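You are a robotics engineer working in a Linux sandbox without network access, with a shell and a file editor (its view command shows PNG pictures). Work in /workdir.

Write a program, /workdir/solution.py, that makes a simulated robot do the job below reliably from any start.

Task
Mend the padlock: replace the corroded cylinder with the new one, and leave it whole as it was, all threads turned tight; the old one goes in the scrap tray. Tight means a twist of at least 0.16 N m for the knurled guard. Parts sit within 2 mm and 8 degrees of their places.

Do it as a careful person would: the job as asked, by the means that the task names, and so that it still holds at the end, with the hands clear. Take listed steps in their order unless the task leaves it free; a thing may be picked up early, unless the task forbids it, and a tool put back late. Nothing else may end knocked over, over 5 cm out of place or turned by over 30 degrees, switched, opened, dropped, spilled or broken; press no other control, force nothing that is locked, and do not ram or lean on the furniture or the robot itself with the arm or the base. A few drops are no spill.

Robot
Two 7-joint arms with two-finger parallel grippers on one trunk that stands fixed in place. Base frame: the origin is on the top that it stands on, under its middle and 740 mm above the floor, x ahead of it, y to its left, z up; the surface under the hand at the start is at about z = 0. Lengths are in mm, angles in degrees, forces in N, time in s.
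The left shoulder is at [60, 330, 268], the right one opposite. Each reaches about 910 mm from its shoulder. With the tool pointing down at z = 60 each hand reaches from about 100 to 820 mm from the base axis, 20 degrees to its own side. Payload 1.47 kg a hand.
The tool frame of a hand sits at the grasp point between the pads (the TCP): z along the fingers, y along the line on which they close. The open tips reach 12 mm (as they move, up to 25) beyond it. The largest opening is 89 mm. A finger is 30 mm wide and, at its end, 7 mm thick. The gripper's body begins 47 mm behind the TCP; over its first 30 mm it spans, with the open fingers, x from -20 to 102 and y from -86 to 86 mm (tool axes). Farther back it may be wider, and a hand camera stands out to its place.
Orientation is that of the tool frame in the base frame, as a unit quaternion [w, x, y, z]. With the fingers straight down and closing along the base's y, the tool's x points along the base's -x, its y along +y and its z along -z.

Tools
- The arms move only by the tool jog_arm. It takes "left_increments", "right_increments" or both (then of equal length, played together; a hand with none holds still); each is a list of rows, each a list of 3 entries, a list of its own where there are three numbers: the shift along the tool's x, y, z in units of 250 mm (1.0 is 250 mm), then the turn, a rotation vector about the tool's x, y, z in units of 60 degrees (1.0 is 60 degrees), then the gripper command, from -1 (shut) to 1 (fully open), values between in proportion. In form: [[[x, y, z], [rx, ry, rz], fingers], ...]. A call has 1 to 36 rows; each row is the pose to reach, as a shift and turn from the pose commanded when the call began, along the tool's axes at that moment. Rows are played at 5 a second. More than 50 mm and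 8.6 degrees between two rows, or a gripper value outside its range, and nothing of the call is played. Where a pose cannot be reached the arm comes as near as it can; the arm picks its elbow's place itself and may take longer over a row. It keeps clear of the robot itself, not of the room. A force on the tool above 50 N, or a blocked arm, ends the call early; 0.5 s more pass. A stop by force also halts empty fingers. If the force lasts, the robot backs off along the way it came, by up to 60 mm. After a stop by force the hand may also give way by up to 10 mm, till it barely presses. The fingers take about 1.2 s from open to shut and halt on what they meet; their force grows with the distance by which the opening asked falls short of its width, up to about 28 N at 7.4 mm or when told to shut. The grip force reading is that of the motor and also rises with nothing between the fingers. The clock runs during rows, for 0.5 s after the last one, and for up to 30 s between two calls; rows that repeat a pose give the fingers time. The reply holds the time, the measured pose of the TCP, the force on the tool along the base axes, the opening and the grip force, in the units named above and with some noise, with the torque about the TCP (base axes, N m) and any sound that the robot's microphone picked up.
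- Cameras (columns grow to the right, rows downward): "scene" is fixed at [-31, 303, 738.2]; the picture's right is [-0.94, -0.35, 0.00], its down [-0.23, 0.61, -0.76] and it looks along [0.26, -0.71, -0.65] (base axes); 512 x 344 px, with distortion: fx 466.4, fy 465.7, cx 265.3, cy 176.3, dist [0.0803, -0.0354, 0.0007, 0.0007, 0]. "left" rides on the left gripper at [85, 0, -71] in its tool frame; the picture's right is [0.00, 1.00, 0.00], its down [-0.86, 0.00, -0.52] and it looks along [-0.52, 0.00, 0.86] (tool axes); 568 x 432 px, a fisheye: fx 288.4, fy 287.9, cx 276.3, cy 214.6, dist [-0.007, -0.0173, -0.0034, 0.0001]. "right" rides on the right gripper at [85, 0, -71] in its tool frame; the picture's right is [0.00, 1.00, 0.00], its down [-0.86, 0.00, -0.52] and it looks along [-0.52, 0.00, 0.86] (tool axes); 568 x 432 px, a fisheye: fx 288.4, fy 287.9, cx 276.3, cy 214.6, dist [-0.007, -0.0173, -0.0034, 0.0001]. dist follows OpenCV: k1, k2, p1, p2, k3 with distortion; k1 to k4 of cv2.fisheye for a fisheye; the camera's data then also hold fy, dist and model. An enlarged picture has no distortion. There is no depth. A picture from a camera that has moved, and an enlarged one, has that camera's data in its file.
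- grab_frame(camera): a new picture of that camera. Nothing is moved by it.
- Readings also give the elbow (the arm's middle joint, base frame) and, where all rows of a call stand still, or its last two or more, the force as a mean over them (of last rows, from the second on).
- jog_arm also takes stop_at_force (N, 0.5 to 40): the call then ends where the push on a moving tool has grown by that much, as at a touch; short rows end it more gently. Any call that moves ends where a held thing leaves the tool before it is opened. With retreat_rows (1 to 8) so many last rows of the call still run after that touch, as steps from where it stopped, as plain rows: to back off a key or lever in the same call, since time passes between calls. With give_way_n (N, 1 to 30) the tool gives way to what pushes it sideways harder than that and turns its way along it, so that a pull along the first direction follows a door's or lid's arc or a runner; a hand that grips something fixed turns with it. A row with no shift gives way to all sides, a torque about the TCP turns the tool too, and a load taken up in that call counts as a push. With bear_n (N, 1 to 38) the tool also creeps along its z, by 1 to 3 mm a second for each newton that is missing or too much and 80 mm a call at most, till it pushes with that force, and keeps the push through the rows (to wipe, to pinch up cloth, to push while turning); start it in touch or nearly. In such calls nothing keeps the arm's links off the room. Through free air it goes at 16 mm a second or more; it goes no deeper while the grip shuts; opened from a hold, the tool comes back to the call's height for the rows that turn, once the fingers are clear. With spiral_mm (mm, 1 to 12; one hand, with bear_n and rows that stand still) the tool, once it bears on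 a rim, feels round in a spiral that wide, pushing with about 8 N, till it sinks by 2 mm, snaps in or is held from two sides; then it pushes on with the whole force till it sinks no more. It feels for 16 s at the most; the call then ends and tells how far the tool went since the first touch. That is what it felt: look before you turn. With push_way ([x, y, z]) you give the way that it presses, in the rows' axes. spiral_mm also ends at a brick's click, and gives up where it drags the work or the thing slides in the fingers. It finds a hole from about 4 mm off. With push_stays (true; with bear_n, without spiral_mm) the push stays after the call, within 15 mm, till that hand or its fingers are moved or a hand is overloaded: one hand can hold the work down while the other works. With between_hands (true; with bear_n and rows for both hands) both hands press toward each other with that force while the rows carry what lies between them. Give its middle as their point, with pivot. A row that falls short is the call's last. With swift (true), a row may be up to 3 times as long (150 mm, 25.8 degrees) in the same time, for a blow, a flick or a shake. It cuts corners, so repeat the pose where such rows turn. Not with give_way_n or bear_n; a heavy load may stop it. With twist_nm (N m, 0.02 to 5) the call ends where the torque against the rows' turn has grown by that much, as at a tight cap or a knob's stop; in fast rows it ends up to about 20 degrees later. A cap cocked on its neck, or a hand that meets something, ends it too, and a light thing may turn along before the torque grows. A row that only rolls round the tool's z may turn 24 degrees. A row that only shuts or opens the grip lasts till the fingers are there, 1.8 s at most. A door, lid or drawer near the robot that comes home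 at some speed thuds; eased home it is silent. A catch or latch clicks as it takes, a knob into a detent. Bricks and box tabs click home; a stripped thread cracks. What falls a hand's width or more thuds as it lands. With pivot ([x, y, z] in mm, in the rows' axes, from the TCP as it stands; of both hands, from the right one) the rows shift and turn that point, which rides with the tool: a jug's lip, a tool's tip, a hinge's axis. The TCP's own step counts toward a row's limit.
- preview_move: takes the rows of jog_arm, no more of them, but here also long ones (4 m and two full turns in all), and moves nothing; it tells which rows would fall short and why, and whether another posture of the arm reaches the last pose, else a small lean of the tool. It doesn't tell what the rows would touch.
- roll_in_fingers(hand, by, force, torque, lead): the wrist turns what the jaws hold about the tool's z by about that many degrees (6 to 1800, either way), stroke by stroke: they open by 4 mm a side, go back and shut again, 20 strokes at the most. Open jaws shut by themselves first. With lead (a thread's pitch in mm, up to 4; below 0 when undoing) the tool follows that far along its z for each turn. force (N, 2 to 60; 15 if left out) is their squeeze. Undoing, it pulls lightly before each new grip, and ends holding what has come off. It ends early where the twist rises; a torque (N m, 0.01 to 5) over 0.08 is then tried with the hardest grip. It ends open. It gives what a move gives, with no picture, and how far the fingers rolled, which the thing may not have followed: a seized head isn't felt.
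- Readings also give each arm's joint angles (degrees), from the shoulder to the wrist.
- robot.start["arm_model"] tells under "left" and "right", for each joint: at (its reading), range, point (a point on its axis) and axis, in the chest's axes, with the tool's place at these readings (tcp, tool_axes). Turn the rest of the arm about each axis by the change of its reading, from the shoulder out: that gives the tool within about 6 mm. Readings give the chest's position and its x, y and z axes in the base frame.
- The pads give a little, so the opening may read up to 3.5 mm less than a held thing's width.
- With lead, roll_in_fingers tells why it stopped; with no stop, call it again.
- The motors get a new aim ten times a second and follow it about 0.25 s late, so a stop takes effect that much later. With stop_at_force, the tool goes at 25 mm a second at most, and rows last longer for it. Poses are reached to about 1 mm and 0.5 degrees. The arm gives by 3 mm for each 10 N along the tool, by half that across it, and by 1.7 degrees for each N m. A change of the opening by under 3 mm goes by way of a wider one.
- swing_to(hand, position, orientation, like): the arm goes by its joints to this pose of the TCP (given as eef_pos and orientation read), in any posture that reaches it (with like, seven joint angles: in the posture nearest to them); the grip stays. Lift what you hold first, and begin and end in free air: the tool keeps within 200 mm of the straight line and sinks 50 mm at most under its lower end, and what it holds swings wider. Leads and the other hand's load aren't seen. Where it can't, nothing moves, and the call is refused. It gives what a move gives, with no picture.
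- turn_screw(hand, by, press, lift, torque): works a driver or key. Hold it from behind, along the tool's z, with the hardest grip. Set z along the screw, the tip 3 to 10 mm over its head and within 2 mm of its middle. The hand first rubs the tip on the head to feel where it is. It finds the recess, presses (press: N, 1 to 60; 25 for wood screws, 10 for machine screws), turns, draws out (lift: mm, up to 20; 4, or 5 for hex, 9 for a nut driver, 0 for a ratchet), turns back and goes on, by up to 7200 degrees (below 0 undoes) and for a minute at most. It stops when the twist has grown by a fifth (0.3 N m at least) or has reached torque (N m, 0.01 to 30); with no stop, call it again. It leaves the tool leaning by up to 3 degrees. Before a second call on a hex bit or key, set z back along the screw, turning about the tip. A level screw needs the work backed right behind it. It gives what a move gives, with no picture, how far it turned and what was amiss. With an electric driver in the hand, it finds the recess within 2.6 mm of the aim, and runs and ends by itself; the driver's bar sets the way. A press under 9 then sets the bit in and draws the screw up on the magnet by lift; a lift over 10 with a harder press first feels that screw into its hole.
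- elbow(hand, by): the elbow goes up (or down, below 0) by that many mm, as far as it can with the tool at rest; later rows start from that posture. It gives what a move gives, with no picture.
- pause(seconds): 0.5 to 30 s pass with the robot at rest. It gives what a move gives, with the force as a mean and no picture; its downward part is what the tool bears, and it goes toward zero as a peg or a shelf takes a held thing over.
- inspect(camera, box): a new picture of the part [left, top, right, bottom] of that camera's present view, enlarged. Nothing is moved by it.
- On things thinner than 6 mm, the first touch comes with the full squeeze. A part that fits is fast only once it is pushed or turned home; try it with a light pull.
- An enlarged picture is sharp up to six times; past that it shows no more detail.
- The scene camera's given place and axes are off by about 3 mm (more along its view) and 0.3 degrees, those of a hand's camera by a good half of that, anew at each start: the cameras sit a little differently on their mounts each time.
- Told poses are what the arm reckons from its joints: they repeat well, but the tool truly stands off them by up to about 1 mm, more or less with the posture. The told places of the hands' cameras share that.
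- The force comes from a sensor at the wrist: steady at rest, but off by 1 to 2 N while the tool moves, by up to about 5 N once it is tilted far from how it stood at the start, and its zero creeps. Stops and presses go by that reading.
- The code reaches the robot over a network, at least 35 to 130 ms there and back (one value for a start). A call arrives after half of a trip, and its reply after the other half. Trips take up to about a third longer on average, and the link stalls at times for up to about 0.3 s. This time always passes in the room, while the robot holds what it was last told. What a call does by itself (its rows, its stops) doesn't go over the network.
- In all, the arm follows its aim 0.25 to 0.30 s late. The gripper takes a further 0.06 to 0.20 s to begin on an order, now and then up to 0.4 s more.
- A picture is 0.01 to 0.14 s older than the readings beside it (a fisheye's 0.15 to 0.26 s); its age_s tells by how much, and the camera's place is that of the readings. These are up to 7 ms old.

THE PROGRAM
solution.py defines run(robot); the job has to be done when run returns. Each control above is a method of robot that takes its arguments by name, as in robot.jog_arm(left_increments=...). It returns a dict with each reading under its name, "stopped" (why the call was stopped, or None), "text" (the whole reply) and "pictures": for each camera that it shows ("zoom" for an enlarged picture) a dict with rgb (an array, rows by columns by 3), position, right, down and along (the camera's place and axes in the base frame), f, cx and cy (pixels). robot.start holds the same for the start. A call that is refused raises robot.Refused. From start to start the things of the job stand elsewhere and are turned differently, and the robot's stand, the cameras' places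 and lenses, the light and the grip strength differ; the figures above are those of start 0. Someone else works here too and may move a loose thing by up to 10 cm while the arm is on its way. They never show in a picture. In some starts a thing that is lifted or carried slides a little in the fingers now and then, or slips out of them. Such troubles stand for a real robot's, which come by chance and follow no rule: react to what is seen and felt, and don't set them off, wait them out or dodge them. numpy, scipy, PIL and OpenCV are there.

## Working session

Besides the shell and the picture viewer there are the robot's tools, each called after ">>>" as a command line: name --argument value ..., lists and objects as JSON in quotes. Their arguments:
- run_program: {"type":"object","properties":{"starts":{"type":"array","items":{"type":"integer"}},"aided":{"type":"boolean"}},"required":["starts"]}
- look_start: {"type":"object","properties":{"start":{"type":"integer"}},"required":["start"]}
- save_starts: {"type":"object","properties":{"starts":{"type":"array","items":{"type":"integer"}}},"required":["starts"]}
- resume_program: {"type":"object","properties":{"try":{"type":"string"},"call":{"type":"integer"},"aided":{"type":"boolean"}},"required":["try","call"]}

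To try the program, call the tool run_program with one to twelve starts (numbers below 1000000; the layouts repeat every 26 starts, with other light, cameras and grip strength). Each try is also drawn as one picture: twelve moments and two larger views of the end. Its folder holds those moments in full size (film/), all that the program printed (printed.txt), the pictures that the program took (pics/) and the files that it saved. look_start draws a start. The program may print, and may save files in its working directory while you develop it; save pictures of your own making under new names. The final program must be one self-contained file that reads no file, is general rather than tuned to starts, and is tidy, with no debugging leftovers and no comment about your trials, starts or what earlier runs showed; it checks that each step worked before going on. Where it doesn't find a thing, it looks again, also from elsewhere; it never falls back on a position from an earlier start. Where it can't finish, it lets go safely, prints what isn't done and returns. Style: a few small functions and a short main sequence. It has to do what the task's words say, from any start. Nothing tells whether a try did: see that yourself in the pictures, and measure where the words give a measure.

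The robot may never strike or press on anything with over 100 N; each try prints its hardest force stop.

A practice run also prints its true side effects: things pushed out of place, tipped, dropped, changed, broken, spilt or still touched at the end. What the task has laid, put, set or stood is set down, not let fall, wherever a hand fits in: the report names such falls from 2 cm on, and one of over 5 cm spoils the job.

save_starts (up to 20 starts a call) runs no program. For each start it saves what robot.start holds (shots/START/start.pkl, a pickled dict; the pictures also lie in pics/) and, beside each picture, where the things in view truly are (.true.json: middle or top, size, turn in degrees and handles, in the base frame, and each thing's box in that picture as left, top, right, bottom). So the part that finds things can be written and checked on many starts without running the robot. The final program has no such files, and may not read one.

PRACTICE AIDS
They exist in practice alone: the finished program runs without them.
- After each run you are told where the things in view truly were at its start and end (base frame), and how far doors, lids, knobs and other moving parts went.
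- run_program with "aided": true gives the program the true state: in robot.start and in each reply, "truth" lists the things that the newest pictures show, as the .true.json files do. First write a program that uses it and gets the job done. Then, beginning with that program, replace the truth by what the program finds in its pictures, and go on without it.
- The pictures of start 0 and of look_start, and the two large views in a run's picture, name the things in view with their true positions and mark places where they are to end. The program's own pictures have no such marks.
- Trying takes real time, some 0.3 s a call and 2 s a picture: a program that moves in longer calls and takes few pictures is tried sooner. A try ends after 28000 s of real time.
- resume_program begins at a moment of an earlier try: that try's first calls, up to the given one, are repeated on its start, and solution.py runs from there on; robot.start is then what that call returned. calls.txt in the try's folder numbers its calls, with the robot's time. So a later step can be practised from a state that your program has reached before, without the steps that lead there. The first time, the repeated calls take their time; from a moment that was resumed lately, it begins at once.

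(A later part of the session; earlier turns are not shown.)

```bash
cd /workdir && ls && cat dev/build.sh && wc -l src/*.py
```

```text
dev
pics
runs
shots
solution.py
src
start0
cd /workdir; cat src/[0-9]*.py > solution.py; python3 -c "import ast;ast.parse(open('solution.py').read())"
  198 src/1_shapes.py
  137 src/2_view.py
  181 src/3_arm.py
  134 src/4_bench.py
  269 src/5_moves.py
  214 src/6_steps.py
  179 src/7_padlock.py
  148 src/8_main.py
 1460 total
```

```bash
cd /workdir && cat src/1_*.py src/2_*.py src/3_*.py
```

```text
"""Mend the padlock with the right arm and its hand camera.

The cover and the guard come off and are stood on free table, the corroded cylinder goes into
the scrap tray, and the new cylinder, the guard and the cover go on. Things are found by colour
and measured by fitting their outlines to enlarged pictures. Poses are 4 x 4 matrices in the
base frame, in mm and degrees.
"""
from collections import namedtuple
from itertools import product

import cv2
import numpy as np
from numpy.linalg import inv, norm
from scipy import ndimage
from scipy.spatial.transform import Rotation

SHOULDER = np.array([60.0, -330.0, 268.0])
OPEN = 89.0
PITCH = 1.5
TIGHT = 0.16
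SEEN = 0.55


    """A step did not work out, and may be tried again."""


class OutOfReach(Again):
    """The arm can take up none of the poses that would do."""


# ---------------------------------------------------------------- poses

def pose(at=(0, 0, 0), turn=(0, 0, 0)):
    """A shift and a rotation vector as a matrix."""
    matrix = np.eye(4)
    matrix[:3, :3] = Rotation.from_rotvec(turn, degrees=True).as_matrix()
    matrix[:3, 3] = at
    return matrix


def about(axis, degrees):
    return pose(turn=np.eye(3)["xyz".index(axis)] * degrees)


def up(height):
    return pose((0, 0, height))


def downward(at, yaw, lean=0.0):
    """The tool pointing down, its camera's side toward yaw; a positive lean lowers that side."""
    return pose(at) @ about("z", yaw) @ about("y", lean) @ about("x", 180)


def moved(matrix, points):
    return np.asarray(points, float) @ matrix[:3, :3].T + matrix[:3, 3]


def turn_of(matrix):
    return Rotation.from_matrix(matrix[:3, :3]).as_rotvec(degrees=True)


def heading(vector):
    return np.degrees(np.arctan2(vector[1], vector[0]))


def wrapped(degrees):
    return (degrees + 180) % 360 - 180


def apart(a, b):
    """The distance and the angle between two poses."""
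    return norm(a[:3, 3] - b[:3, 3]), norm(turn_of(inv(a) @ b))


# ---------------------------------------------------------------- shapes

def circle(radius, x=0.0, y=0.0, start=0.0, end=350.0, count=36):
    angles = np.radians(np.linspace(start, end, count))
    return np.c_[x + radius * np.cos(angles), y + radius * np.sin(angles)]


def oblong(length, width, radius):
    x, y = length / 2 - radius, width / 2 - radius
    corners = ((x, y), (-x, y), (-x, -y), (x, -y))
    return np.vstack([circle(radius, *at, 90 * k, 90 * k + 90, 4) for k, at in enumerate(corners)])


def keyhole(radius, rib):
    """The cylinder's section: a round with a rib toward +x."""
    gap, end = np.degrees(np.arcsin(rib / radius)), radius + 2.5
    tip = [[end - 0.8, -rib], [end, 0.8 - rib], [end, rib - 0.8], [end - 0.8, rib]]
    return np.vstack([circle(radius, -2.5, 0, gap, 360 - gap, 28), tip])


def dotted(starts, ends, step=1.5):
    """Evenly spaced points on line segments, and the direction at each."""
    points, ways = [], []
    for a, b in zip(np.asarray(starts, float), np.asarray(ends, float)):
        count = max(1, round(norm(b - a) / step))
        points += [a + (b - a) * (k + 0.5) / count for k in range(count)]
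        ways += [(b - a) / norm(b - a)] * count
    return np.array(points), np.array(ways)


def ring(outline, z):
    corners = np.c_[outline, np.full(len(outline), z)]
    return dotted(corners, np.roll(corners, -1, axis=0))


class Shape:
    """An upright prism with the rims of holes or bosses on its top and bottom."""

    def __init__(self, outline, bottom, top, above=(), below=()):
        self.low = np.r_[outline.min(0), bottom]
        self.high = np.r_[outline.max(0), top]
        self.top, self.bottom = ring(outline, top), ring(outline, bottom)
        self.above = [ring(*rim) for rim in above]
        self.below = [ring(*rim) for rim in below]
        self.corners = np.vstack([self.top[0], self.bottom[0]])
        self.dots = np.vstack([self.corners] + [dots for dots, _ in self.above + self.below])

    def edges(self, eye):
        """Points and directions of the edges seen from eye, in the shape's own frame."""
        points, ways = self.top
        facing = np.cross(eye - points, ways)[:, 2] > 0
        faces = ((self.top, self.above, eye[2] > self.high[2]),
                 (self.bottom, self.below, eye[2] < self.low[2]))
        seen = []
        for (dots, _), rims, shown in faces:
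            seen += [(dots[facing | shown], ways[facing | shown])] + rims * bool(shown)
        side = np.cross(eye, points)[:, 2] / norm(points[:, :2] - eye[:2], axis=1)
        flanks = [side.argmin(), side.argmax()]
        seen.append(dotted(self.bottom[0][flanks], points[flanks]))
        return np.vstack([dots for dots, _ in seen]), np.vstack([way for _, way in seen])


def tip_reach(opening):
    """How far the fingertips stand beyond the TCP; they swing on links."""
    return np.sqrt(55.0 ** 2 - (opening / 2 - 8.9) ** 2) - 30.0


class Fingers:
    """The outline of the open fingers as their camera sees it, in the tool frame."""

    @staticmethod
    def edges(_eye):
        lines = np.array([[[15, 3, -1.85], [15, 6, -1.85]], [[15, 7.7, -4], [15, 7.7, -15]],
                          [[10, 0, -2], [-7, 0, -2]], [[-14.3, 0, -7], [-14.3, 0, -28]]])
        lines = lines + [0, OPEN / 2 - 0.1, tip_reach(OPEN)]
        lines = np.vstack([lines, lines * [1, -1, 1]])
        return dotted(lines[:, 0], lines[:, 1], 0.7)


def hand_boxes(opening):
    """Boxes round the links, the body, the camera, the wrist and the fingers (tool frame)."""
    pad, tip = opening / 2, tip_reach(opening)
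    boxes = [[[-20, -pad - 42, -90], [20, pad + 42, tip - 50]], [[-38, -62, -150], [38, 62, -70]],
             [[20, -24, -125], [104, 24, -47]], [[-52, -52, -295], [52, 52, -150]]]
    for side, (thick, end) in product((-1, 1), ((8, 0), (13, 18), (26, 36))):
        near, far = sorted((side * pad, side * (pad + thick)))
        boxes.append([[-15, near, tip - 55], [15, far, tip - end]])
    return np.array(boxes, float)


# width: between the pads; bite: how far the fingertips reach down it; seat: its middle over the
# body's top; looks, fits: the turns after which it looks the same, and is as it was; turns: those
# at which it has a side to be gripped by or to lie on
Part = namedtuple("Part", "name shape colour width bite seat looks fits turns")
KEYWAY = np.array([[-7, 0.45], [-4.6, -0.45], [-2.5, 0.45], [0, -0.4], [2.2, 0]])
CYLINDER = Shape(keyhole(7.5, 3.4), -17, 17,
                 above=[(circle(5.7, -2.5), 17),
                        (np.r_[KEYWAY + [0, 0.77], KEYWAY[::-1] - [0, 0.77]], 17.8)])
CYLINDER_TURNS = tuple(turn for turn in np.arange(0, 360, 22.5) if turn % 90 != 45)
COVER = Part("weather cover",
             Shape(oblong(64, 40, 4), -17, 17, above=[(circle(8.75), 17)],
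                   below=[(oblong(60, 36, 4.5), -17)]),
             "yellow", 64, 24, 9, 180, 360, range(0, 360, 90))
GUARD = Part("knurled guard",
             Shape(circle(16.9), -11.5, 11.5, above=[(circle(9.45), 11.5)],
                   below=[(circle(14.4), -11.5)]),
             "dull", 34, 18, 11.5, 15, 15, range(0, 360, 30))
OLD = Part("corroded cylinder", CYLINDER, "dull", 20, 10.5, 3, 360, 360, CYLINDER_TURNS)
NEW = Part("new cylinder", CYLINDER, "yellow", 20, 18, 3, 360, 360, CYLINDER_TURNS)
TRAY = Part("scrap tray",
            Shape(oblong(114, 89, 11), 13, 15, above=[(oblong(105, 80, 7.5), 15)]),
            "red", 89, 0, 0, 180, 180, ())
TRAY_FLOOR = 4.0
BODY = Shape(oblong(60, 35.6, 3.5), -8, 0, above=[(circle(13.4), 8), (keyhole(7.95, 4), 8)])
BODY_TOP = 100.0
BODY_SCREEN = (((-29, -17, -90), (29, 17, -1)), ((-11, -11, -1), (11, 11, 7)))
# length, width and height of the cradle's plate and cheeks, the body, its spigot and its boss
BODY_BLOCKS = ((112, 62, 7), (82, 50, 66), (64, 40, 92), (60, 36, BODY_TOP), (22, 22, 108))
# place and size of the arm's column and flange, and of the camera mast's foot and bracket
ROBOT_BLOCKS = ((SHOULDER, (70, 70, 330)), (SHOULDER, (100, 100, 20)),
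                ((0, 0, 0), (90, 100, 100)), ((0, 0, 0), (146, 60, 122)))


# ---------------------------------------------------------------- pictures

# share: how much of the outline lies on edges; proof: the length of edge that it accounts for,
# less a penalty for the rest
Fit = namedtuple("Fit", "at share proof")


def in_the_way(eye, points, frame, boxes):
    """Which points lie behind boxes that are given in frame."""
    start, ends = moved(inv(frame), eye), moved(inv(frame), points)
    cuts = (np.asarray(boxes)[:, :, None] - start) / (ends - start + 1e-9)
    enter, leave = cuts.min(1).max(2), cuts.max(1).min(2)
    return ((enter < leave) & (enter < 1) & (leave > 0)).any(0)


class View:
    """A picture and its camera's pose; screens are (frame, boxes) that may hide things in it."""

    def __init__(self, picture, camera, screens=()):
        self.picture, self.screens = picture, list(screens)
        self.eye, self.axes = camera[:3, 3], camera[:3, :3].T
        self.image = cv2.GaussianBlur(16 * np.sqrt(picture["rgb"].astype("f4")), (0, 0), 0.9)

    def pixels(self, points):
        camera = self.picture
        rays = (points - self.eye) @ self.axes.T
        if camera.get("model") == "fisheye":
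            off = norm(rays[..., :2], axis=-1, keepdims=True) + 1e-9
            angle = np.minimum(np.arctan2(off, rays[..., 2:]), 1.4)
            flat = rays[..., :2] / off * angle * np.polyval([*camera["dist"][::-1], 1], angle ** 2)
        else:
            flat = rays[..., :2] / np.maximum(rays[..., 2:], 1e-3)
        return flat * [camera["f"], camera.get("fy", camera["f"])] + [camera["cx"], camera["cy"]]

    def scale(self, point):
        """Pixels for each mm at this point."""
        return self.picture["f"] / ((point - self.eye) @ self.axes[2])

    def shows(self, points):
        pixels = self.pixels(points)
        shown = ((pixels > 3) & (pixels < np.array(self.image.shape[1::-1]) - 4)).all(1)
        for frame, boxes in self.screens:
            shown &= ~in_the_way(self.eye, points, frame, boxes)
        return shown

    def outline(self, shape, at):
        """The shape's visible edge points (own frame), with their pixels and normals."""
        points, ways = shape.edges(moved(inv(at), self.eye))
        shown = self.shows(moved(at, points))
        points, ways = points[shown], ways[shown]
        pixels = self.pixels(moved(at, points))
        along = self.pixels(moved(at, points + 0.1 * ways)) - pixels
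        return points, pixels, along[:, ::-1] * [1, -1] / (norm(along, axis=1)[:, None] + 1e-9)


def sample(image, pixels):
    """The image at pixels of any array shape, interpolated."""
    flat = pixels.reshape(len(pixels), -1, 2).astype("f4")
    values = cv2.remap(image, flat, None, cv2.INTER_LINEAR, borderMode=cv2.BORDER_REPLICATE)
    return values.reshape(*pixels.shape[:-1], -1)


def nearest_edges(view, pixels, normals, window):
    """Offset and strength of the best edge on each normal."""
    steps = np.arange(-np.ceil(window) - 1, np.ceil(window) + 1.1, 0.5)
    along = normals[:, None, None, ::-1] * [1, -1] * np.arange(-2, 3)[:, None]
    probes = pixels[:, None, None] + normals[:, None, None] * steps[:, None, None] + along
    profile = sample(view.image, probes).mean(2)
    slope, steps = norm(profile[:, 2:] - profile[:, :-2], axis=2), steps[1:-1]
    best = np.clip((slope * np.exp(-(steps / window) ** 2)).argmax(1), 1, len(steps) - 2)
    before, peak, after = (slope[np.arange(len(best)), best + k] for k in (-1, 0, 1))
    bend = np.minimum(before - 2 * peak + after, -1e-6)
    return steps[best] + np.clip(0.25 * (before - after) / bend, -1, 1), peak


def scan(view, shape, guesses, offsets):
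    """Each guess at the offset where its outline lies best on edges, best guess first."""
    blur = 0.45 * view.scale(guesses[0][:3, 3])
    soft = cv2.GaussianBlur(view.image, (0, 0), blur)
    gy, gx = np.array(np.gradient(soft, axis=(0, 1))) * blur
    tensor = np.dstack([(gx * gx).sum(2), 2 * (gx * gy).sum(2), (gy * gy).sum(2)])
    found = []
    for guess in guesses:
        points, _, normals = (part[::2] for part in view.outline(shape, guess))
        if len(points) < 15:
            continue
        there = sample(tensor, view.pixels(moved(guess, points)[:, None] + offsets))
        weights = np.c_[normals[:, 0] ** 2, normals.prod(1), normals[:, 1] ** 2]
        across = np.sqrt(np.abs((there * weights[:, None]).sum(2)))
        along = np.sqrt(np.abs(there[..., 0] + there[..., 2] - across ** 2))
        score = ((across - along) / (across + along + 3)).mean(0)
        found.append((score.max(), pose(offsets[score.argmax()]) @ guess))
    return [at for _, at in sorted(found, key=lambda entry: -entry[0])]


def fit(view, shape, guess, play, frame=np.eye(4)):
    """Pull the outline onto the edges; play is the expected shift and turn along frame's axes."""
    axes, play = frame[:3, :3], np.asarray(play, float)
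    scale, change = view.scale(guess[:3, 3]), np.zeros(6)

    def placed(amounts):
        shift, turn = (amounts * play).reshape(2, 3) @ axes.T
        return pose(guess[:3, 3] + shift, turn) @ pose(-guess[:3, 3]) @ guess

    for reach in (1.6, 1.2, 0.8, 0.6, 0.4, 0.4, 0.4):
        points, pixels, normals = view.outline(shape, placed(change))
        if len(points) < 30:
            return Fit(guess, 0.0, 0)
        window = max(1.5, reach * scale)
        offsets, strength = nearest_edges(view, pixels, normals, window)
        nudged = [view.pixels(moved(placed(change + step), points)) for step in np.eye(6) / 100]
        slopes = 100 * ((nudged - pixels) * normals).sum(2)
        weights = (strength > 1.5) / (1 + (3 * offsets / window) ** 2) * 20 / len(points)
        weighted = slopes * weights / max(0.5, 0.1 * scale) ** 2
        change += np.linalg.solve(weighted @ slopes.T + np.eye(6), weighted @ offsets - change)
    _, pixels, normals = view.outline(shape, placed(change))
    offsets, strength = nearest_edges(view, pixels, normals, max(4.0, 1.2 * scale))
    on_edge = (strength > 3.5) & (abs(offsets) < max(1.0, 0.45 * scale))
    exact = on_edge & (abs(offsets) < max(1.0, 0.25 * scale))
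    crowding = (norm(pixels[:, None] - pixels, axis=2) < 0.8 * scale).sum(1)
    return Fit(placed(change), on_edge.mean(), max(0, ((exact - 0.3) / crowding).sum()))


def grid(reach, step, axes=np.eye(3)[:2]):
    """Offsets in the plane of two axes."""
    steps = np.arange(-reach, reach + step / 2, step)
    return np.array(list(product(steps, steps))) @ axes


def measure(view, shape, guesses, offsets, play, frame=np.eye(4)):
    """The best fit that starts from the most promising guesses."""
    fits = [fit(view, shape, at, play, frame) for at in scan(view, shape, guesses, offsets)[:6]]
    fits.append(fit(view, shape, guesses[0], play, frame))
    enough = 0.85 * max(found.proof for found in fits)
    return max(fits, key=lambda found: (found.proof >= enough, found.share))


# ---------------------------------------------------------------- the arm

def line(a, b, step=30.0):
    """Poses on the straight way from a to b, short enough to be rows."""
    distance, angle = apart(a, b)
    count = int(max(distance / step, angle / 7.5)) + 1
    turn = turn_of(b @ inv(a))
    return [pose(a[:3, 3] + (b - a)[:3, 3] * s, turn * s) @ pose(-a[:3, 3]) @ a
            for s in np.arange(1, count + 1) / count]


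def polar(tool):
    """A tool pose as radius and bearing from the shoulder, height, wrist roll and lean."""
    out = tool[:3, 3] - SHOULDER
    roll = wrapped(heading(tool[:3, 1]) + 90 - heading(out))
    return np.array([norm(out[:2]), heading(out), tool[2, 3], roll,
                     -np.degrees(np.arcsin(tool[2, 0]))])


def from_polar(radius, bearing, height, roll=0.0, lean=0.0):
    at = moved(about("z", bearing), [radius, 0, height]) + [*SHOULDER[:2], 0]
    return downward(at, bearing + roll, lean)


def arc(a, b):
    """Poses on the way from a to b that leads round the arm's own column."""
    start, end = polar(a), polar(b)
    radial, bearing, rise, roll, lean = end - start
    length = norm([radial, np.radians(bearing) * max(start[0], end[0]), rise])
    count = int(max(length / 30, norm([bearing + roll, lean]) / 7)) + 1
    return [from_polar(*start + (end - start) * k / count) for k in range(1, count)] + [b]


def wrist_room(tool):
    """How far the wrist stays from the shoulder; the elbow cannot fold much under 125 mm."""
    out = moved(tool, [0, 0, -247]) - SHOULDER
    along = out @ tool[:3, 2]
    return np.hypot(along, norm(out - along * tool[:3, 2]) - 76)


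def swing(robot, hand, tool, **options):
    x, y, z, w = Rotation.from_matrix(tool[:3, :3]).as_quat().tolist()
    return robot.swing_to(hand=hand, position=tool[:3, 3].tolist(), orientation=[w, x, y, z],
                          **options)


class Arm:
    """The right arm: its readings, its moves, its camera and the part that it holds, whose pose
    it keeps up to date in places."""

    def __init__(self, robot, places):
        self.robot, self.places, self.opening = robot, places, OPEN
        self.part = self.hold = None
        self.camera = pose((85, 0, -71), (0, -31.13, 0)) @ about("z", 90)
        self.lens = robot.grab_frame(camera="right")["pictures"]["right"]
        self.note(robot.start)

    def note(self, reply):
        w, x, y, z = reply["right_orientation"]
        self.at = pose(reply["right_eef_pos"], Rotation.from_quat([x, y, z, w]).as_rotvec(True))
        self.force = np.array(reply.get("right_mean force", reply["right_ft_force"]))
        self.twist, self.swivel = reply["right_ft_torque"][2], reply["right_joint angles"][2]
        self.width, self.stopped = reply["right_grip_width"], reply["stopped"]
        self.time, self.reply = reply["time_s"], reply  # DEV
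        if self.part:
            self.places[self.part] = self.at @ self.hold
        if self.part and (self.width < 12 or "left the tool" in (self.stopped or "")):
            part, self.part = self.part, None
            raise Again(f"the {part.name} slipped out of the fingers")

    def rows(self, poses):
        fingers = float(np.clip(2 * self.opening / OPEN - 1, -1, 1))
        rows, last = [], np.zeros(3)
        for step in inv(self.at) @ np.array(poses):
            turn = turn_of(step)
            other_way = turn * (1 - 360 / (norm(turn) + 1e-9))
            last = turn if norm(turn - last) < norm(other_way - last) else other_way
            rows.append([(step[:3, 3] / 250).tolist(), (last / 60).tolist(), fingers])
        return rows

    def jog(self, poses, **options):
        """Pass through the poses; tells whether the end was reached without a stop."""
        while poses:
            poses = line(self.at, poses[0], 40) + poses[1:]
            self.note(self.robot.jog_arm(right_increments=self.rows(poses[:20]), **options))
            if self.stopped and "as much as was asked" not in self.stopped:  # DEV
                log(self, "stop:", self.stopped[:100])  # DEV
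            if self.stopped:
                return False
            poses = poses[20:]
        return True

    def go(self, tool, step=30.0, **options):
        return self.jog(line(self.at, tool, step), **options)

    def rest(self):
        self.note(self.robot.pause(seconds=0.5))

    def touch(self, depth, force=3):
        """Go down gently by this much at most; tells whether something was met."""
        return not self.go(up(-depth) @ self.at, 2, stop_at_force=force)

    def settle(self, tool):
        """Take up what the joints lag behind their aim."""
        for _ in range(4):
            distance, angle = apart(self.at, tool)
            if distance < 0.35 and angle < 0.35:
                break
            self.go(pose(0.4 * (self.at - tool)[:3, 3]) @ tool)

    def raise_elbow(self):
        """The elbow wanders as the arm goes about, and would in the end sweep the table."""
        for _ in range(3):
            if abs(self.swivel) > 12:
                before = self.swivel  # DEV
                self.note(self.robot.elbow(hand="right", by=300))
                log(self, "elbow", before, self.swivel, self.stopped)  # DEV

    def fingers(self, opening):
        self.opening = min(opening, OPEN)
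        self.jog([self.at])

    def release(self, gap=14):
        self.part = None
        self.fingers(self.width + gap)

    def load(self):
        """The box round the held part in the tool frame, if there is one."""
        if not self.part:
            return []
        corners = moved(self.hold, self.part.shape.corners)
        return [[corners.min(0), corners.max(0)]]

    def reaches(self, poses):
        rows = self.rows(poses[::-1][::len(poses) // 30 + 1][::-1])
        try:
            return "fall short" not in self.robot.preview_move(right_increments=rows)["text"]
        except self.robot.Refused:
            return False

    def view(self, picture):
        screens = [(self.at, hand_boxes(self.width)[4:])]
        return View(picture, self.at @ self.camera,
                    screens + [(self.at, [box]) for box in self.load()])

    def look(self):
        self.rest()
        return self.view(self.robot.grab_frame(camera="right")["pictures"]["right"])

    def zoom(self, point, radius):
        """An enlarged picture of a ball round the point."""
        self.rest()
        whole, size = self.view(self.lens), np.array(self.lens["rgb"].shape[1::-1])
        half = max(40, self.lens["f"] * radius / norm(point - whole.eye))
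        middle = np.clip(whole.pixels(point), 0, size)
        box = np.r_[np.maximum(middle - half, 0), np.minimum(middle + half, size)].astype(int)
        picture = self.robot.inspect(camera="right", box=box.tolist())["pictures"]["zoom"]
        if picture["along"] @ whole.axes[2] < 0.9995:  # DEV
            log(self, "RE-AIMED", box)  # DEV
        return self.view(picture)

    def calibrate(self):
        """Find how the camera sits on its mount, from where it sees the open fingers."""
        view = self.zoom(self.at[:3, 3], 57)
        view.screens.clear()
        guesses = [pose(depth * view.axes[2]) @ self.at for depth in (0, -4, 4)]
        found = measure(view, Fingers, guesses, grid(5, 0.5, view.axes[:2]), [3, 3, 3, 0, 0, 0],
                        self.at)
        if found.share > 0.8:
            self.camera = inv(found.at) @ self.at @ self.camera
        log(self, "camera", self.camera[:3, 3] - [85, 0, -71], found.share)  # DEV
        return found.share > 0.8


def log(arm, *words):  # DEV
    np.set_printoptions(suppress=True, precision=1, linewidth=200)  # DEV
    words = [f"{w[:3, 3]}{(turn_of(w) if w[2, 2] > -0.7 else turn_of(w @ about('x', 180))).round(1)}{'v' * bool(w[2, 2] <= -0.7)}" if getattr(w, "shape", 0) == (4, 4) else round(w, 2) if isinstance(w, float) else w for w in words]  # DEV
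    with open("log.txt", "a") as file:  # DEV
        print(f"{arm.time:.0f}", *words, file=file)  # DEV
# DEV
# DEV
```

```bash
cd /workdir && cat src/4_*.py src/5_*.py
```

```text
# ---------------------------------------------------------------- the bench

CELL = 3.0
CELLS = np.dstack(np.meshgrid(np.arange(-60, 520, CELL), np.arange(-780, 90, CELL), [0],
                              indexing="ij"))
NEAR = norm(CELLS[..., :2] - [200, -330], axis=2) < 220


def log_colours(view, points):
    return np.log(sample(view.image, view.pixels(points)) ** 2 / 256 + 6)


def colours(view, height):
    """Masks over the cells, seen at this height: bare table, yellow and red."""
    points = CELLS + [0, 0, height]
    rgb = log_colours(view, points)
    tint = rgb[..., [0, 2]] - rgb[..., 1:2]
    shown = view.shows(points.reshape(-1, 3)).reshape(NEAR.shape)
    counts, *bins = np.histogram2d(*tint[NEAR & shown].T, bins=100, range=[[-1, 1]] * 2)
    peak = np.unravel_index(ndimage.gaussian_filter(counts, 1.5).argmax(), counts.shape)
    red, blue = np.moveaxis(tint - [bins[0][peak[0]] + 0.01, bins[1][peak[1]] + 0.01], 2, 0)
    tinted = shown & (abs(red + blue) < 0.17) & (abs(red - blue) < 0.22)
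    usual = ndimage.gaussian_filter(rgb[..., 1] * tinted, 7) / (
        ndimage.gaussian_filter(1.0 * tinted, 7) + 1e-9)
    return {"table": tinted & (abs(rgb[..., 1] - usual) < 0.27),
            "yellow": shown & (red - blue > 0.6) & (blue < -0.2) & (red < 0.85),
            "red": shown & (red > 0.7) & (blue > -0.15)}


def block(frame, length, width, height):
    """Points that fill a block standing on the table under frame."""
    sides = [np.linspace(-size / 2, size / 2, int(size / 8) + 2) for size in (length, width)]
    points = list(product(*sides, np.linspace(0, height, int(height / 10) + 2)))
    return moved(up(-frame[2, 3]) @ frame, points)


def within(frame, length, width):
    """The cells under a rectangle."""
    local = abs(moved(inv(frame), CELLS))
    return (local[..., 0] < length / 2) & (local[..., 1] < width / 2)


def patches(mask):
    """The connected pieces of a mask, largest first."""
    labels, _ = ndimage.label(mask)
    sizes = np.bincount(labels[mask])
    return [labels == k for k in np.argsort(-sizes)[:60] if sizes[k]]


def opened(mask, cells):
    return ndimage.binary_opening(mask, np.ones((cells, cells)))


class Bench:
    """A map of the table from several views: what is free, and how high the rest may stand."""

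    def __init__(self, views, body):
        self.views = views
        self.fixed = norm(CELLS[..., :2] - SHOULDER[:2], axis=2) < 68
        if body is not None:
            self.fixed |= within(body, 124, 74)
        bare = np.any([colours(view, 0)["table"] for view in views], axis=0)
        self.free = patches(opened(~opened(~bare, 2), 3) | self.fixed)[0] & ~self.fixed
        self.room = ndimage.distance_transform_edt(self.free) * CELL
        raised = [colours(view, 17) for view in views]
        self.votes = {name: sum(masks[name].astype(int) for masks in raised)
                      for name in ("yellow", "red")}
        self.beyond = np.cumsum(self.free[::-1], axis=0)[::-1] == 0
        self.leaflet = self.find_leaflet()
        on_table = np.outer(*(np.cumsum(self.free.sum(axis) > 20) > 1 for axis in (1, 0)))
        self.loose = ~self.free & ~self.fixed & (self.leaflet == 0) & on_table
        self.obstacles = np.zeros((0, 3))

    def find_leaflet(self):
        """How far each cell lies behind the foot of the leaning leaflets."""
        x, taken = CELLS[..., 0], ~self.free & ~self.fixed
        deep = self.beyond | ndimage.binary_opening(taken, np.ones((45, 1)))
        board = deep & (x > 250) & (self.votes["yellow"] + self.votes["red"] == 0)
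        foot = ndimage.median_filter(np.where(board & self.free.any(0), x, x.max()).min(0), 21)
        foot = np.where(foot > 450, ndimage.minimum_filter(foot, 17), foot)
        return np.maximum(x - foot + CELL, 0)

    def blobs(self, part, known=False):
        """Middles of the patches, outside the known cells, that could be this part."""
        if part.colour == "dull":
            coloured = self.votes["yellow"] + self.votes["red"] > 1
            mask = opened(self.loose & ~coloured, 3 if part is GUARD else 2)
        else:
            mask = self.loose & (self.votes[part.colour] > 0)
        area = np.prod((part.shape.high - part.shape.low)[:2]) / CELL ** 2
        return [CELLS[patch].mean(0) for patch in patches(mask & np.logical_not(known))
                if area / 6 < patch.sum() < area * 5]

    def taken_by(self, part, at):
        """The cells round a part, and those that it hides in the nearest view."""
        eye = min((view.eye for view in self.views), key=lambda eye: norm(eye - at[:3, 3]))
        box = [part.shape.low - 5, part.shape.high + 5]
        hidden = in_the_way(eye, CELLS.reshape(-1, 3), at, [box]).reshape(NEAR.shape)
        return hidden | (norm(CELLS[..., :2] - at[:2, 3], axis=2) < norm(part.shape.high) + 8)

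    def set_obstacles(self, solids, spared=False):
        """Points on all that the hand must not meet: the solids, and the cells not spared."""
        heights = np.where(spared, 0, 1.4 * self.leaflet + 36.0 * self.loose)
        tops = np.dstack([CELLS[..., :2], np.minimum(heights, 270)])[::2, ::2]
        tops = tops[tops[..., 2] > 0]
        self.obstacles = np.vstack([tops, tops[tops[:, 2] == 36] - [0, 0, 18], *solids])

    def clearance(self, tool, opening, load=()):
        """The least distance from the hand, the forearm's end and the boxes of the load to an
        obstacle, or to the far ends of the map, over which only what is high may reach."""
        points = self.obstacles[self.obstacles[:, 2] > tool[2, 3] - 100]
        points = points[norm(points[:, :2] - tool[:2, 3], axis=1) < 300]
        inward = moved(inv(tool), SHOULDER) * [1, 1, 0]
        forearm = 55 * inward / norm(inward) + [[-50, -50, -295], [50, 50, -205]]
        corners = hand_corners(tool, opening)
        return min(gap_to(points, tool, [*hand_boxes(opening), forearm, *load]),
                   (CELLS[-1, -1, :2] + 100 * (corners[:, 2:] > 300) - corners[:, :2]).min())


def gap_to(points, frame, boxes):
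    """The least distance, up to 40 mm, from the points to boxes that are given in frame."""
    points, boxes = moved(inv(frame), points), np.array(boxes)[:, :, None]
    gaps = np.maximum(np.maximum(boxes[:, 0] - points, points - boxes[:, 1]), 0)
    return np.sqrt((gaps ** 2).sum(2).min(initial=1600.0))


def hand_corners(tool, opening):
    return moved(tool, [corner for box in hand_boxes(opening) for corner in product(*box.T)])


def over_table(tool, opening):
    return hand_corners(tool, opening)[:, 2].min()


# ---------------------------------------------------------------- getting about and finding

# the shifts and turns by which a pose may differ from its guess
RESTING = [3, 3, 0.4, 0.15, 0.15, 8]
SEATED = [2, 2, 0.4, 0.3, 0.3, 2]
LEANING = [3, 3, 3, 8, 8, 8]
HELD = [2, 0.3, 2, 0.5, 4, 3]
SURVEYS = ((-50, 0, 50), (-85, -25, 25, 80))


class Job:
    """What is known so far: the table's map, the padlock, what is on it, where each part was
    last, the hand's way since the last survey, and the poses at which something went wrong."""

    def __init__(self, robot):
        self.bench = self.body = self.stroke_ends = None
        self.places, self.mounted, self.mishaps = {}, [OLD, GUARD, COVER], []
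        self.arm = Arm(robot, self.places)
        self.trail = [self.arm.at]

    def seat(self, part):
        return self.body @ up(part.seat)

    def in_tray(self, spot):
        tray = self.places.get(TRAY)
        return tray is not None and (abs(moved(inv(tray), spot)) < [52, 40, 25]).all()

    def last_over_padlock(self, part):
        return part in self.places and norm((self.places[part] - self.body)[:2, 3]) < 60

    def map_obstacles(self, spared=False, others=()):
        solids = [block(pose(at), *size) for at, size in ROBOT_BLOCKS] + list(others)
        if self.body is not None:
            solids += [block(self.body, *size) for size in BODY_BLOCKS]
            solids += [moved(self.seat(part), part.shape.corners) for part in self.mounted]
        self.bench.set_obstacles(solids, spared)

    def others(self, part):
        """The other parts that rest on the table or in the tray, with their poses."""
        return [(other, at) for other, at in self.places.items()
                if other is not part and other not in self.mounted]

    def map_round(self, part, at):
        """Map the obstacles for handling the part at this pose."""
        spared = within(self.places[TRAY], 136, 111)
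        if not self.in_tray(at[:3, 3]):
            spared |= self.bench.taken_by(part, at)
        self.map_obstacles(spared, [moved(place, other.shape.dots[::3]) * [1, 1, level]
                                    for other, place in self.others(part) for level in (0.5, 1)])


def route(job, goal, beyond=()):
    """The lowest clear way to the goal, if the arm can go it and on to the poses beyond."""
    arm = job.arm
    low = min(arm.at[2, 3], goal[2, 3])
    for height in [low] + [z for z in (115, 150, 185, 230, 280, 330) if z > low + 10]:
        start, end = (up(max(0, height - tool[2, 3])) @ tool for tool in (arm.at, goal))
        across = arc(start, end)
        if job.bench and any(job.bench.clearance(tool, arm.width, arm.load()) < 18
                             for tool in across):
            continue
        way = line(arm.at, start) + [start] + across + [end] + line(end, goal)
        if arm.reaches(way + list(beyond)):
            return way
    return None


def retrace(job):
    """Go back by the way that the hand has come since the last survey."""
    nearest = np.argmin([sum(apart(job.arm.at, tool)) for tool in job.trail])
    log(job.arm, "retrace", nearest, len(job.trail))  # DEV
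    job.arm.jog(job.trail[nearest::-1])
    del job.trail[1:]


def travel(job, goal, way=None):
    arm, way = job.arm, way or route(job, goal)
    if not way:
        retrace(job)
        raise Again("there is no clear way for the arm")
    job.trail += line(job.trail[-1], way[0]) + way
    if arm.jog(way) and apart(arm.at, goal)[0] > 3:
        arm.go(goal)
    if apart(arm.at, goal)[0] > 3:
        log(arm, "short", arm.at, goal, arm.stopped)  # DEV
        raise Again("the arm did not get to its goal")
    if goal[2, 3] > 260:
        arm.raise_elbow()


def strain(job, tool, opening):
    """How awkward a pose is for the hand and the arm; infinite where it will not do."""
    room, roll = wrist_room(tool), abs(polar(tool)[3])
    if room < 85 or roll > 170 or over_table(tool, opening) < 1.5:
        return np.inf
    clearance = min(job.bench.clearance(up(z) @ tool, opening) for z in (0, 25))
    if clearance < 4:
        return np.inf
    return max(0, 16 - clearance) * 1.5 + max(0, 140 - room) / 5 + max(0, roll - 45) / 20


def approach(job, options, rise):
    """Go to hover over the cheapest of the (cost, tool pose) options that the arm can reach; a
    pose costs more each time that something has gone wrong at it."""
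    def price(option):
        cost, tool = option
        return cost + 8 * sum(norm((tool - bad)[:2, 3]) < 15 and apart(tool, bad)[1] < 12
                              for bad in job.mishaps)

    options = sorted((option for option in options if option[0] < np.inf), key=price)
    for cost, tool in options[:60]:
        way = route(job, up(rise) @ tool, [up(rise / 2) @ tool, tool])
        log(job.arm, "option", len(options), cost, tool, polar(tool), wrist_room(tool), bool(way))  # DEV
        if way:
            travel(job, up(rise) @ tool, way)
            return tool
    raise OutOfReach("there is no pose that the arm can reach")


def survey(job, bearings=SURVEYS[0]):
    """Map the table from above, from several sides."""
    arm, views = job.arm, []
    for bearing in sorted(bearings, reverse=bool(polar(arm.at)[1] > 0)):
        travel(job, from_polar(200, bearing, 330))
        views.append(arm.look())
        job.trail = [arm.at]
    job.bench = Bench(views, job.body)
    job.map_obstacles()


def lowest(part, at):
    return moved(at, part.shape.corners)[:, 2].min()


def resting(part, at):
    """The pose, raised or lowered till the part just touches the table."""
    return up(-lowest(part, at)) @ at


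def stances(job, part, spot):
    """The ways in which the part can stand or lie at a spot, but for turning it end for end."""
    step = 12 if part.shape is CYLINDER else 6
    lying = [resting(part, about("x", 90) @ about("z", turn)) for turn in part.turns
             if turn < part.looks]
    ways = ([about("z", yaw) @ up(part.shape.high[2]) for yaw in range(0, part.looks, step)]
            + [about("z", yaw) @ at for at in lying for yaw in range(0, 180, step)])
    floors = [TRAY_FLOOR * (part is not TRAY and job.in_tray(spot))]
    if spot[2] > BODY_TOP:
        floors = [BODY_TOP, BODY_TOP + 8, BODY_TOP + 21]
    return [pose((*spot[:2], floor)) @ way for floor in floors for way in ways]


def leanings(part, at):
    """The pose, either end up, tilted in all directions as if the part leant on something."""
    middle, axes = pose(at[:3, 3]), np.c_[circle(1, end=315, count=8), np.zeros(8)]
    return [up(lowest(part, at)) @ resting(part, middle @ pose(turn=turn) @ inv(middle) @ end)
            for end in (at, at @ about("x", 180)) for turn in (np.zeros(3), *15 * axes, *30 * axes)]


def twins(at, period):
    return [at @ about("z", yaw) for yaw in range(0, 360, period)]


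def lies(at):
    return abs(at[2, 2]) < 0.5


def has_colour(view, part, at):
    """Whether what is seen at this pose is yellow if the part is, and only then."""
    points = moved(at, np.vstack([part.shape.corners * [0.6, 0.6, z] for z in (0.2, 0.5, 0.8)]))
    rgb = log_colours(view, points)[view.shows(points)]
    yellow = len(rgb) > 0 and np.median(rgb[:, 1] - rgb[:, 2]) > 0.44
    return part is TRAY or yellow == (part.colour == "yellow")


def sure(found):
    return found.share > SEEN and found.proof > 8


def look_for(job, part, guesses, reach, play=RESTING):
    """Fit a resting part, either end up, to a picture taken from where the hand is. Of poses that
    look the same, the one that is turned least from the part's last is taken."""
    view = job.arm.zoom(guesses[0][:3, 3], norm(part.shape.high) + reach)
    if job.body is not None:
        view.screens.append((job.body, BODY_SCREEN))
    found = measure(view, part.shape, guesses, grid(reach, 1.0), play)
    other = fit(view, part.shape, found.at @ about("x", 180), play)
    log(job.arm, "see", part.name, found.at, found.share, found.proof, "flipped", other.share, other.proof)  # DEV
    if not has_colour(view, part, found.at):
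        log(job.arm, "wrong colour")  # DEV
        return Fit(found.at, 0.0, 0)
    likely, other = sorted((found, other), key=lambda end: -end.at[:3, 2] @ guesses[0][:3, 2])
    found = other if other.proof > likely.proof + 2 else likely
    if part is not TRAY and found.share > 0.3 and not (sure(found) and found.share > 0.65):
        other = measure(view, part.shape, leanings(part, found.at), grid(8, 1.0), LEANING)
        log(job.arm, "leaning", other.at, other.share, other.proof)  # DEV
        better = other.share > 0.7 and other.proof > max(25, 1.3 * found.proof)
        if better and lowest(part, other.at) > -2.5:
            found = other
    last = job.places.get(part, found.at)
    return found._replace(at=min(twins(found.at, part.looks), key=lambda at: apart(at, last)[1]))


def see(job, part, guesses, reach=6):
    """The pose of a part that has to be near the guesses."""
    found = look_for(job, part, guesses, reach)
    if not sure(found):
        raise Again(f"the {part.name} is not where it was expected")
    job.places[part] = found.at
    return found.at


def look_closer(job, part, at):
    """Look again from near by; at a lying part along its axis, to tell its top from its bottom."""
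    bearing = polar(at)[1]
    yaws = heading(at[:3, 2]) + np.array([0, 180]) if lies(at) else bearing + np.array([0, 45, -45])
    views = [pose(at[:3, 3]) @ about("z", yaw) @ downward((60 * lies(at), 0, z), 0)
             for yaw in yaws for z in (130, 190, 270)]
    options = [(strain(job, tool, OPEN) + tool[2, 3] / 20, tool) for tool in views]
    approach(job, options + [(100, job.arm.at)], 0)
    return look_for(job, part, [at] + stances(job, part, at[:3, 3]), 6)


def examine(job, part, spot):
    """Go and see whether the part rests at this spot."""
    radius, bearing = polar(pose(spot))[:2]
    views = [from_polar(max(200, radius - back), np.clip(bearing, -limit, limit), 280)
             for limit in (95, 60) for back in (30, 100, radius)]
    approach(job, enumerate(views), 0)
    found = look_for(job, part, stances(job, part, spot), 14)
    plain = sure(found) and found.share > 0.68 and abs(found.at[2, 2]) > 0.997
    if found.share > 0.35 and not plain:
        return look_closer(job, part, found.at)
    return found


def candidates(job, part):
    """The spots that could be the part: first those that the other parts do not account for,
    and the nearest to its last place. One that was lost over the padlock may lie on top of it."""
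    last = job.places.get(part, job.body)[:3, 3]
    known = np.any([within(at, *(other.shape.high - other.shape.low)[:2] + 16)
                    for other, at in job.others(part)], axis=0)
    spots = []
    for blobs in (job.bench.blobs(part, known), job.bench.blobs(part)):
        spots += [spot for spot in sorted(blobs, key=lambda spot: norm(spot - last))[:5]
                  if all(norm(spot - other) > 8 for other in spots)]
    if job.last_over_padlock(part):
        spots[1:1] = moved(job.body, [(x, 0, 20) for x in (0, -22, 22)])
    return spots


def find(job, part):
    """Look for a part on the table. A yellow thing that rests in no way that the part can rest
    in is taken to lean on something, and is pushed clear for the next look."""
    best = Fit(None, 0.35, 0)
    for bearings in SURVEYS:
        survey(job, bearings)
        for spot in candidates(job, part):
            found = examine(job, part, spot)
            if sure(found):
                job.places[part] = found.at
                return found.at
            best = max(best, found, key=lambda fitted: fitted.share)
    if part.colour == "yellow" and best.at is not None:
        job.map_round(part, best.at)
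        nudge(job, part, best.at)
    raise Again(f"the {part.name} was not found")
```

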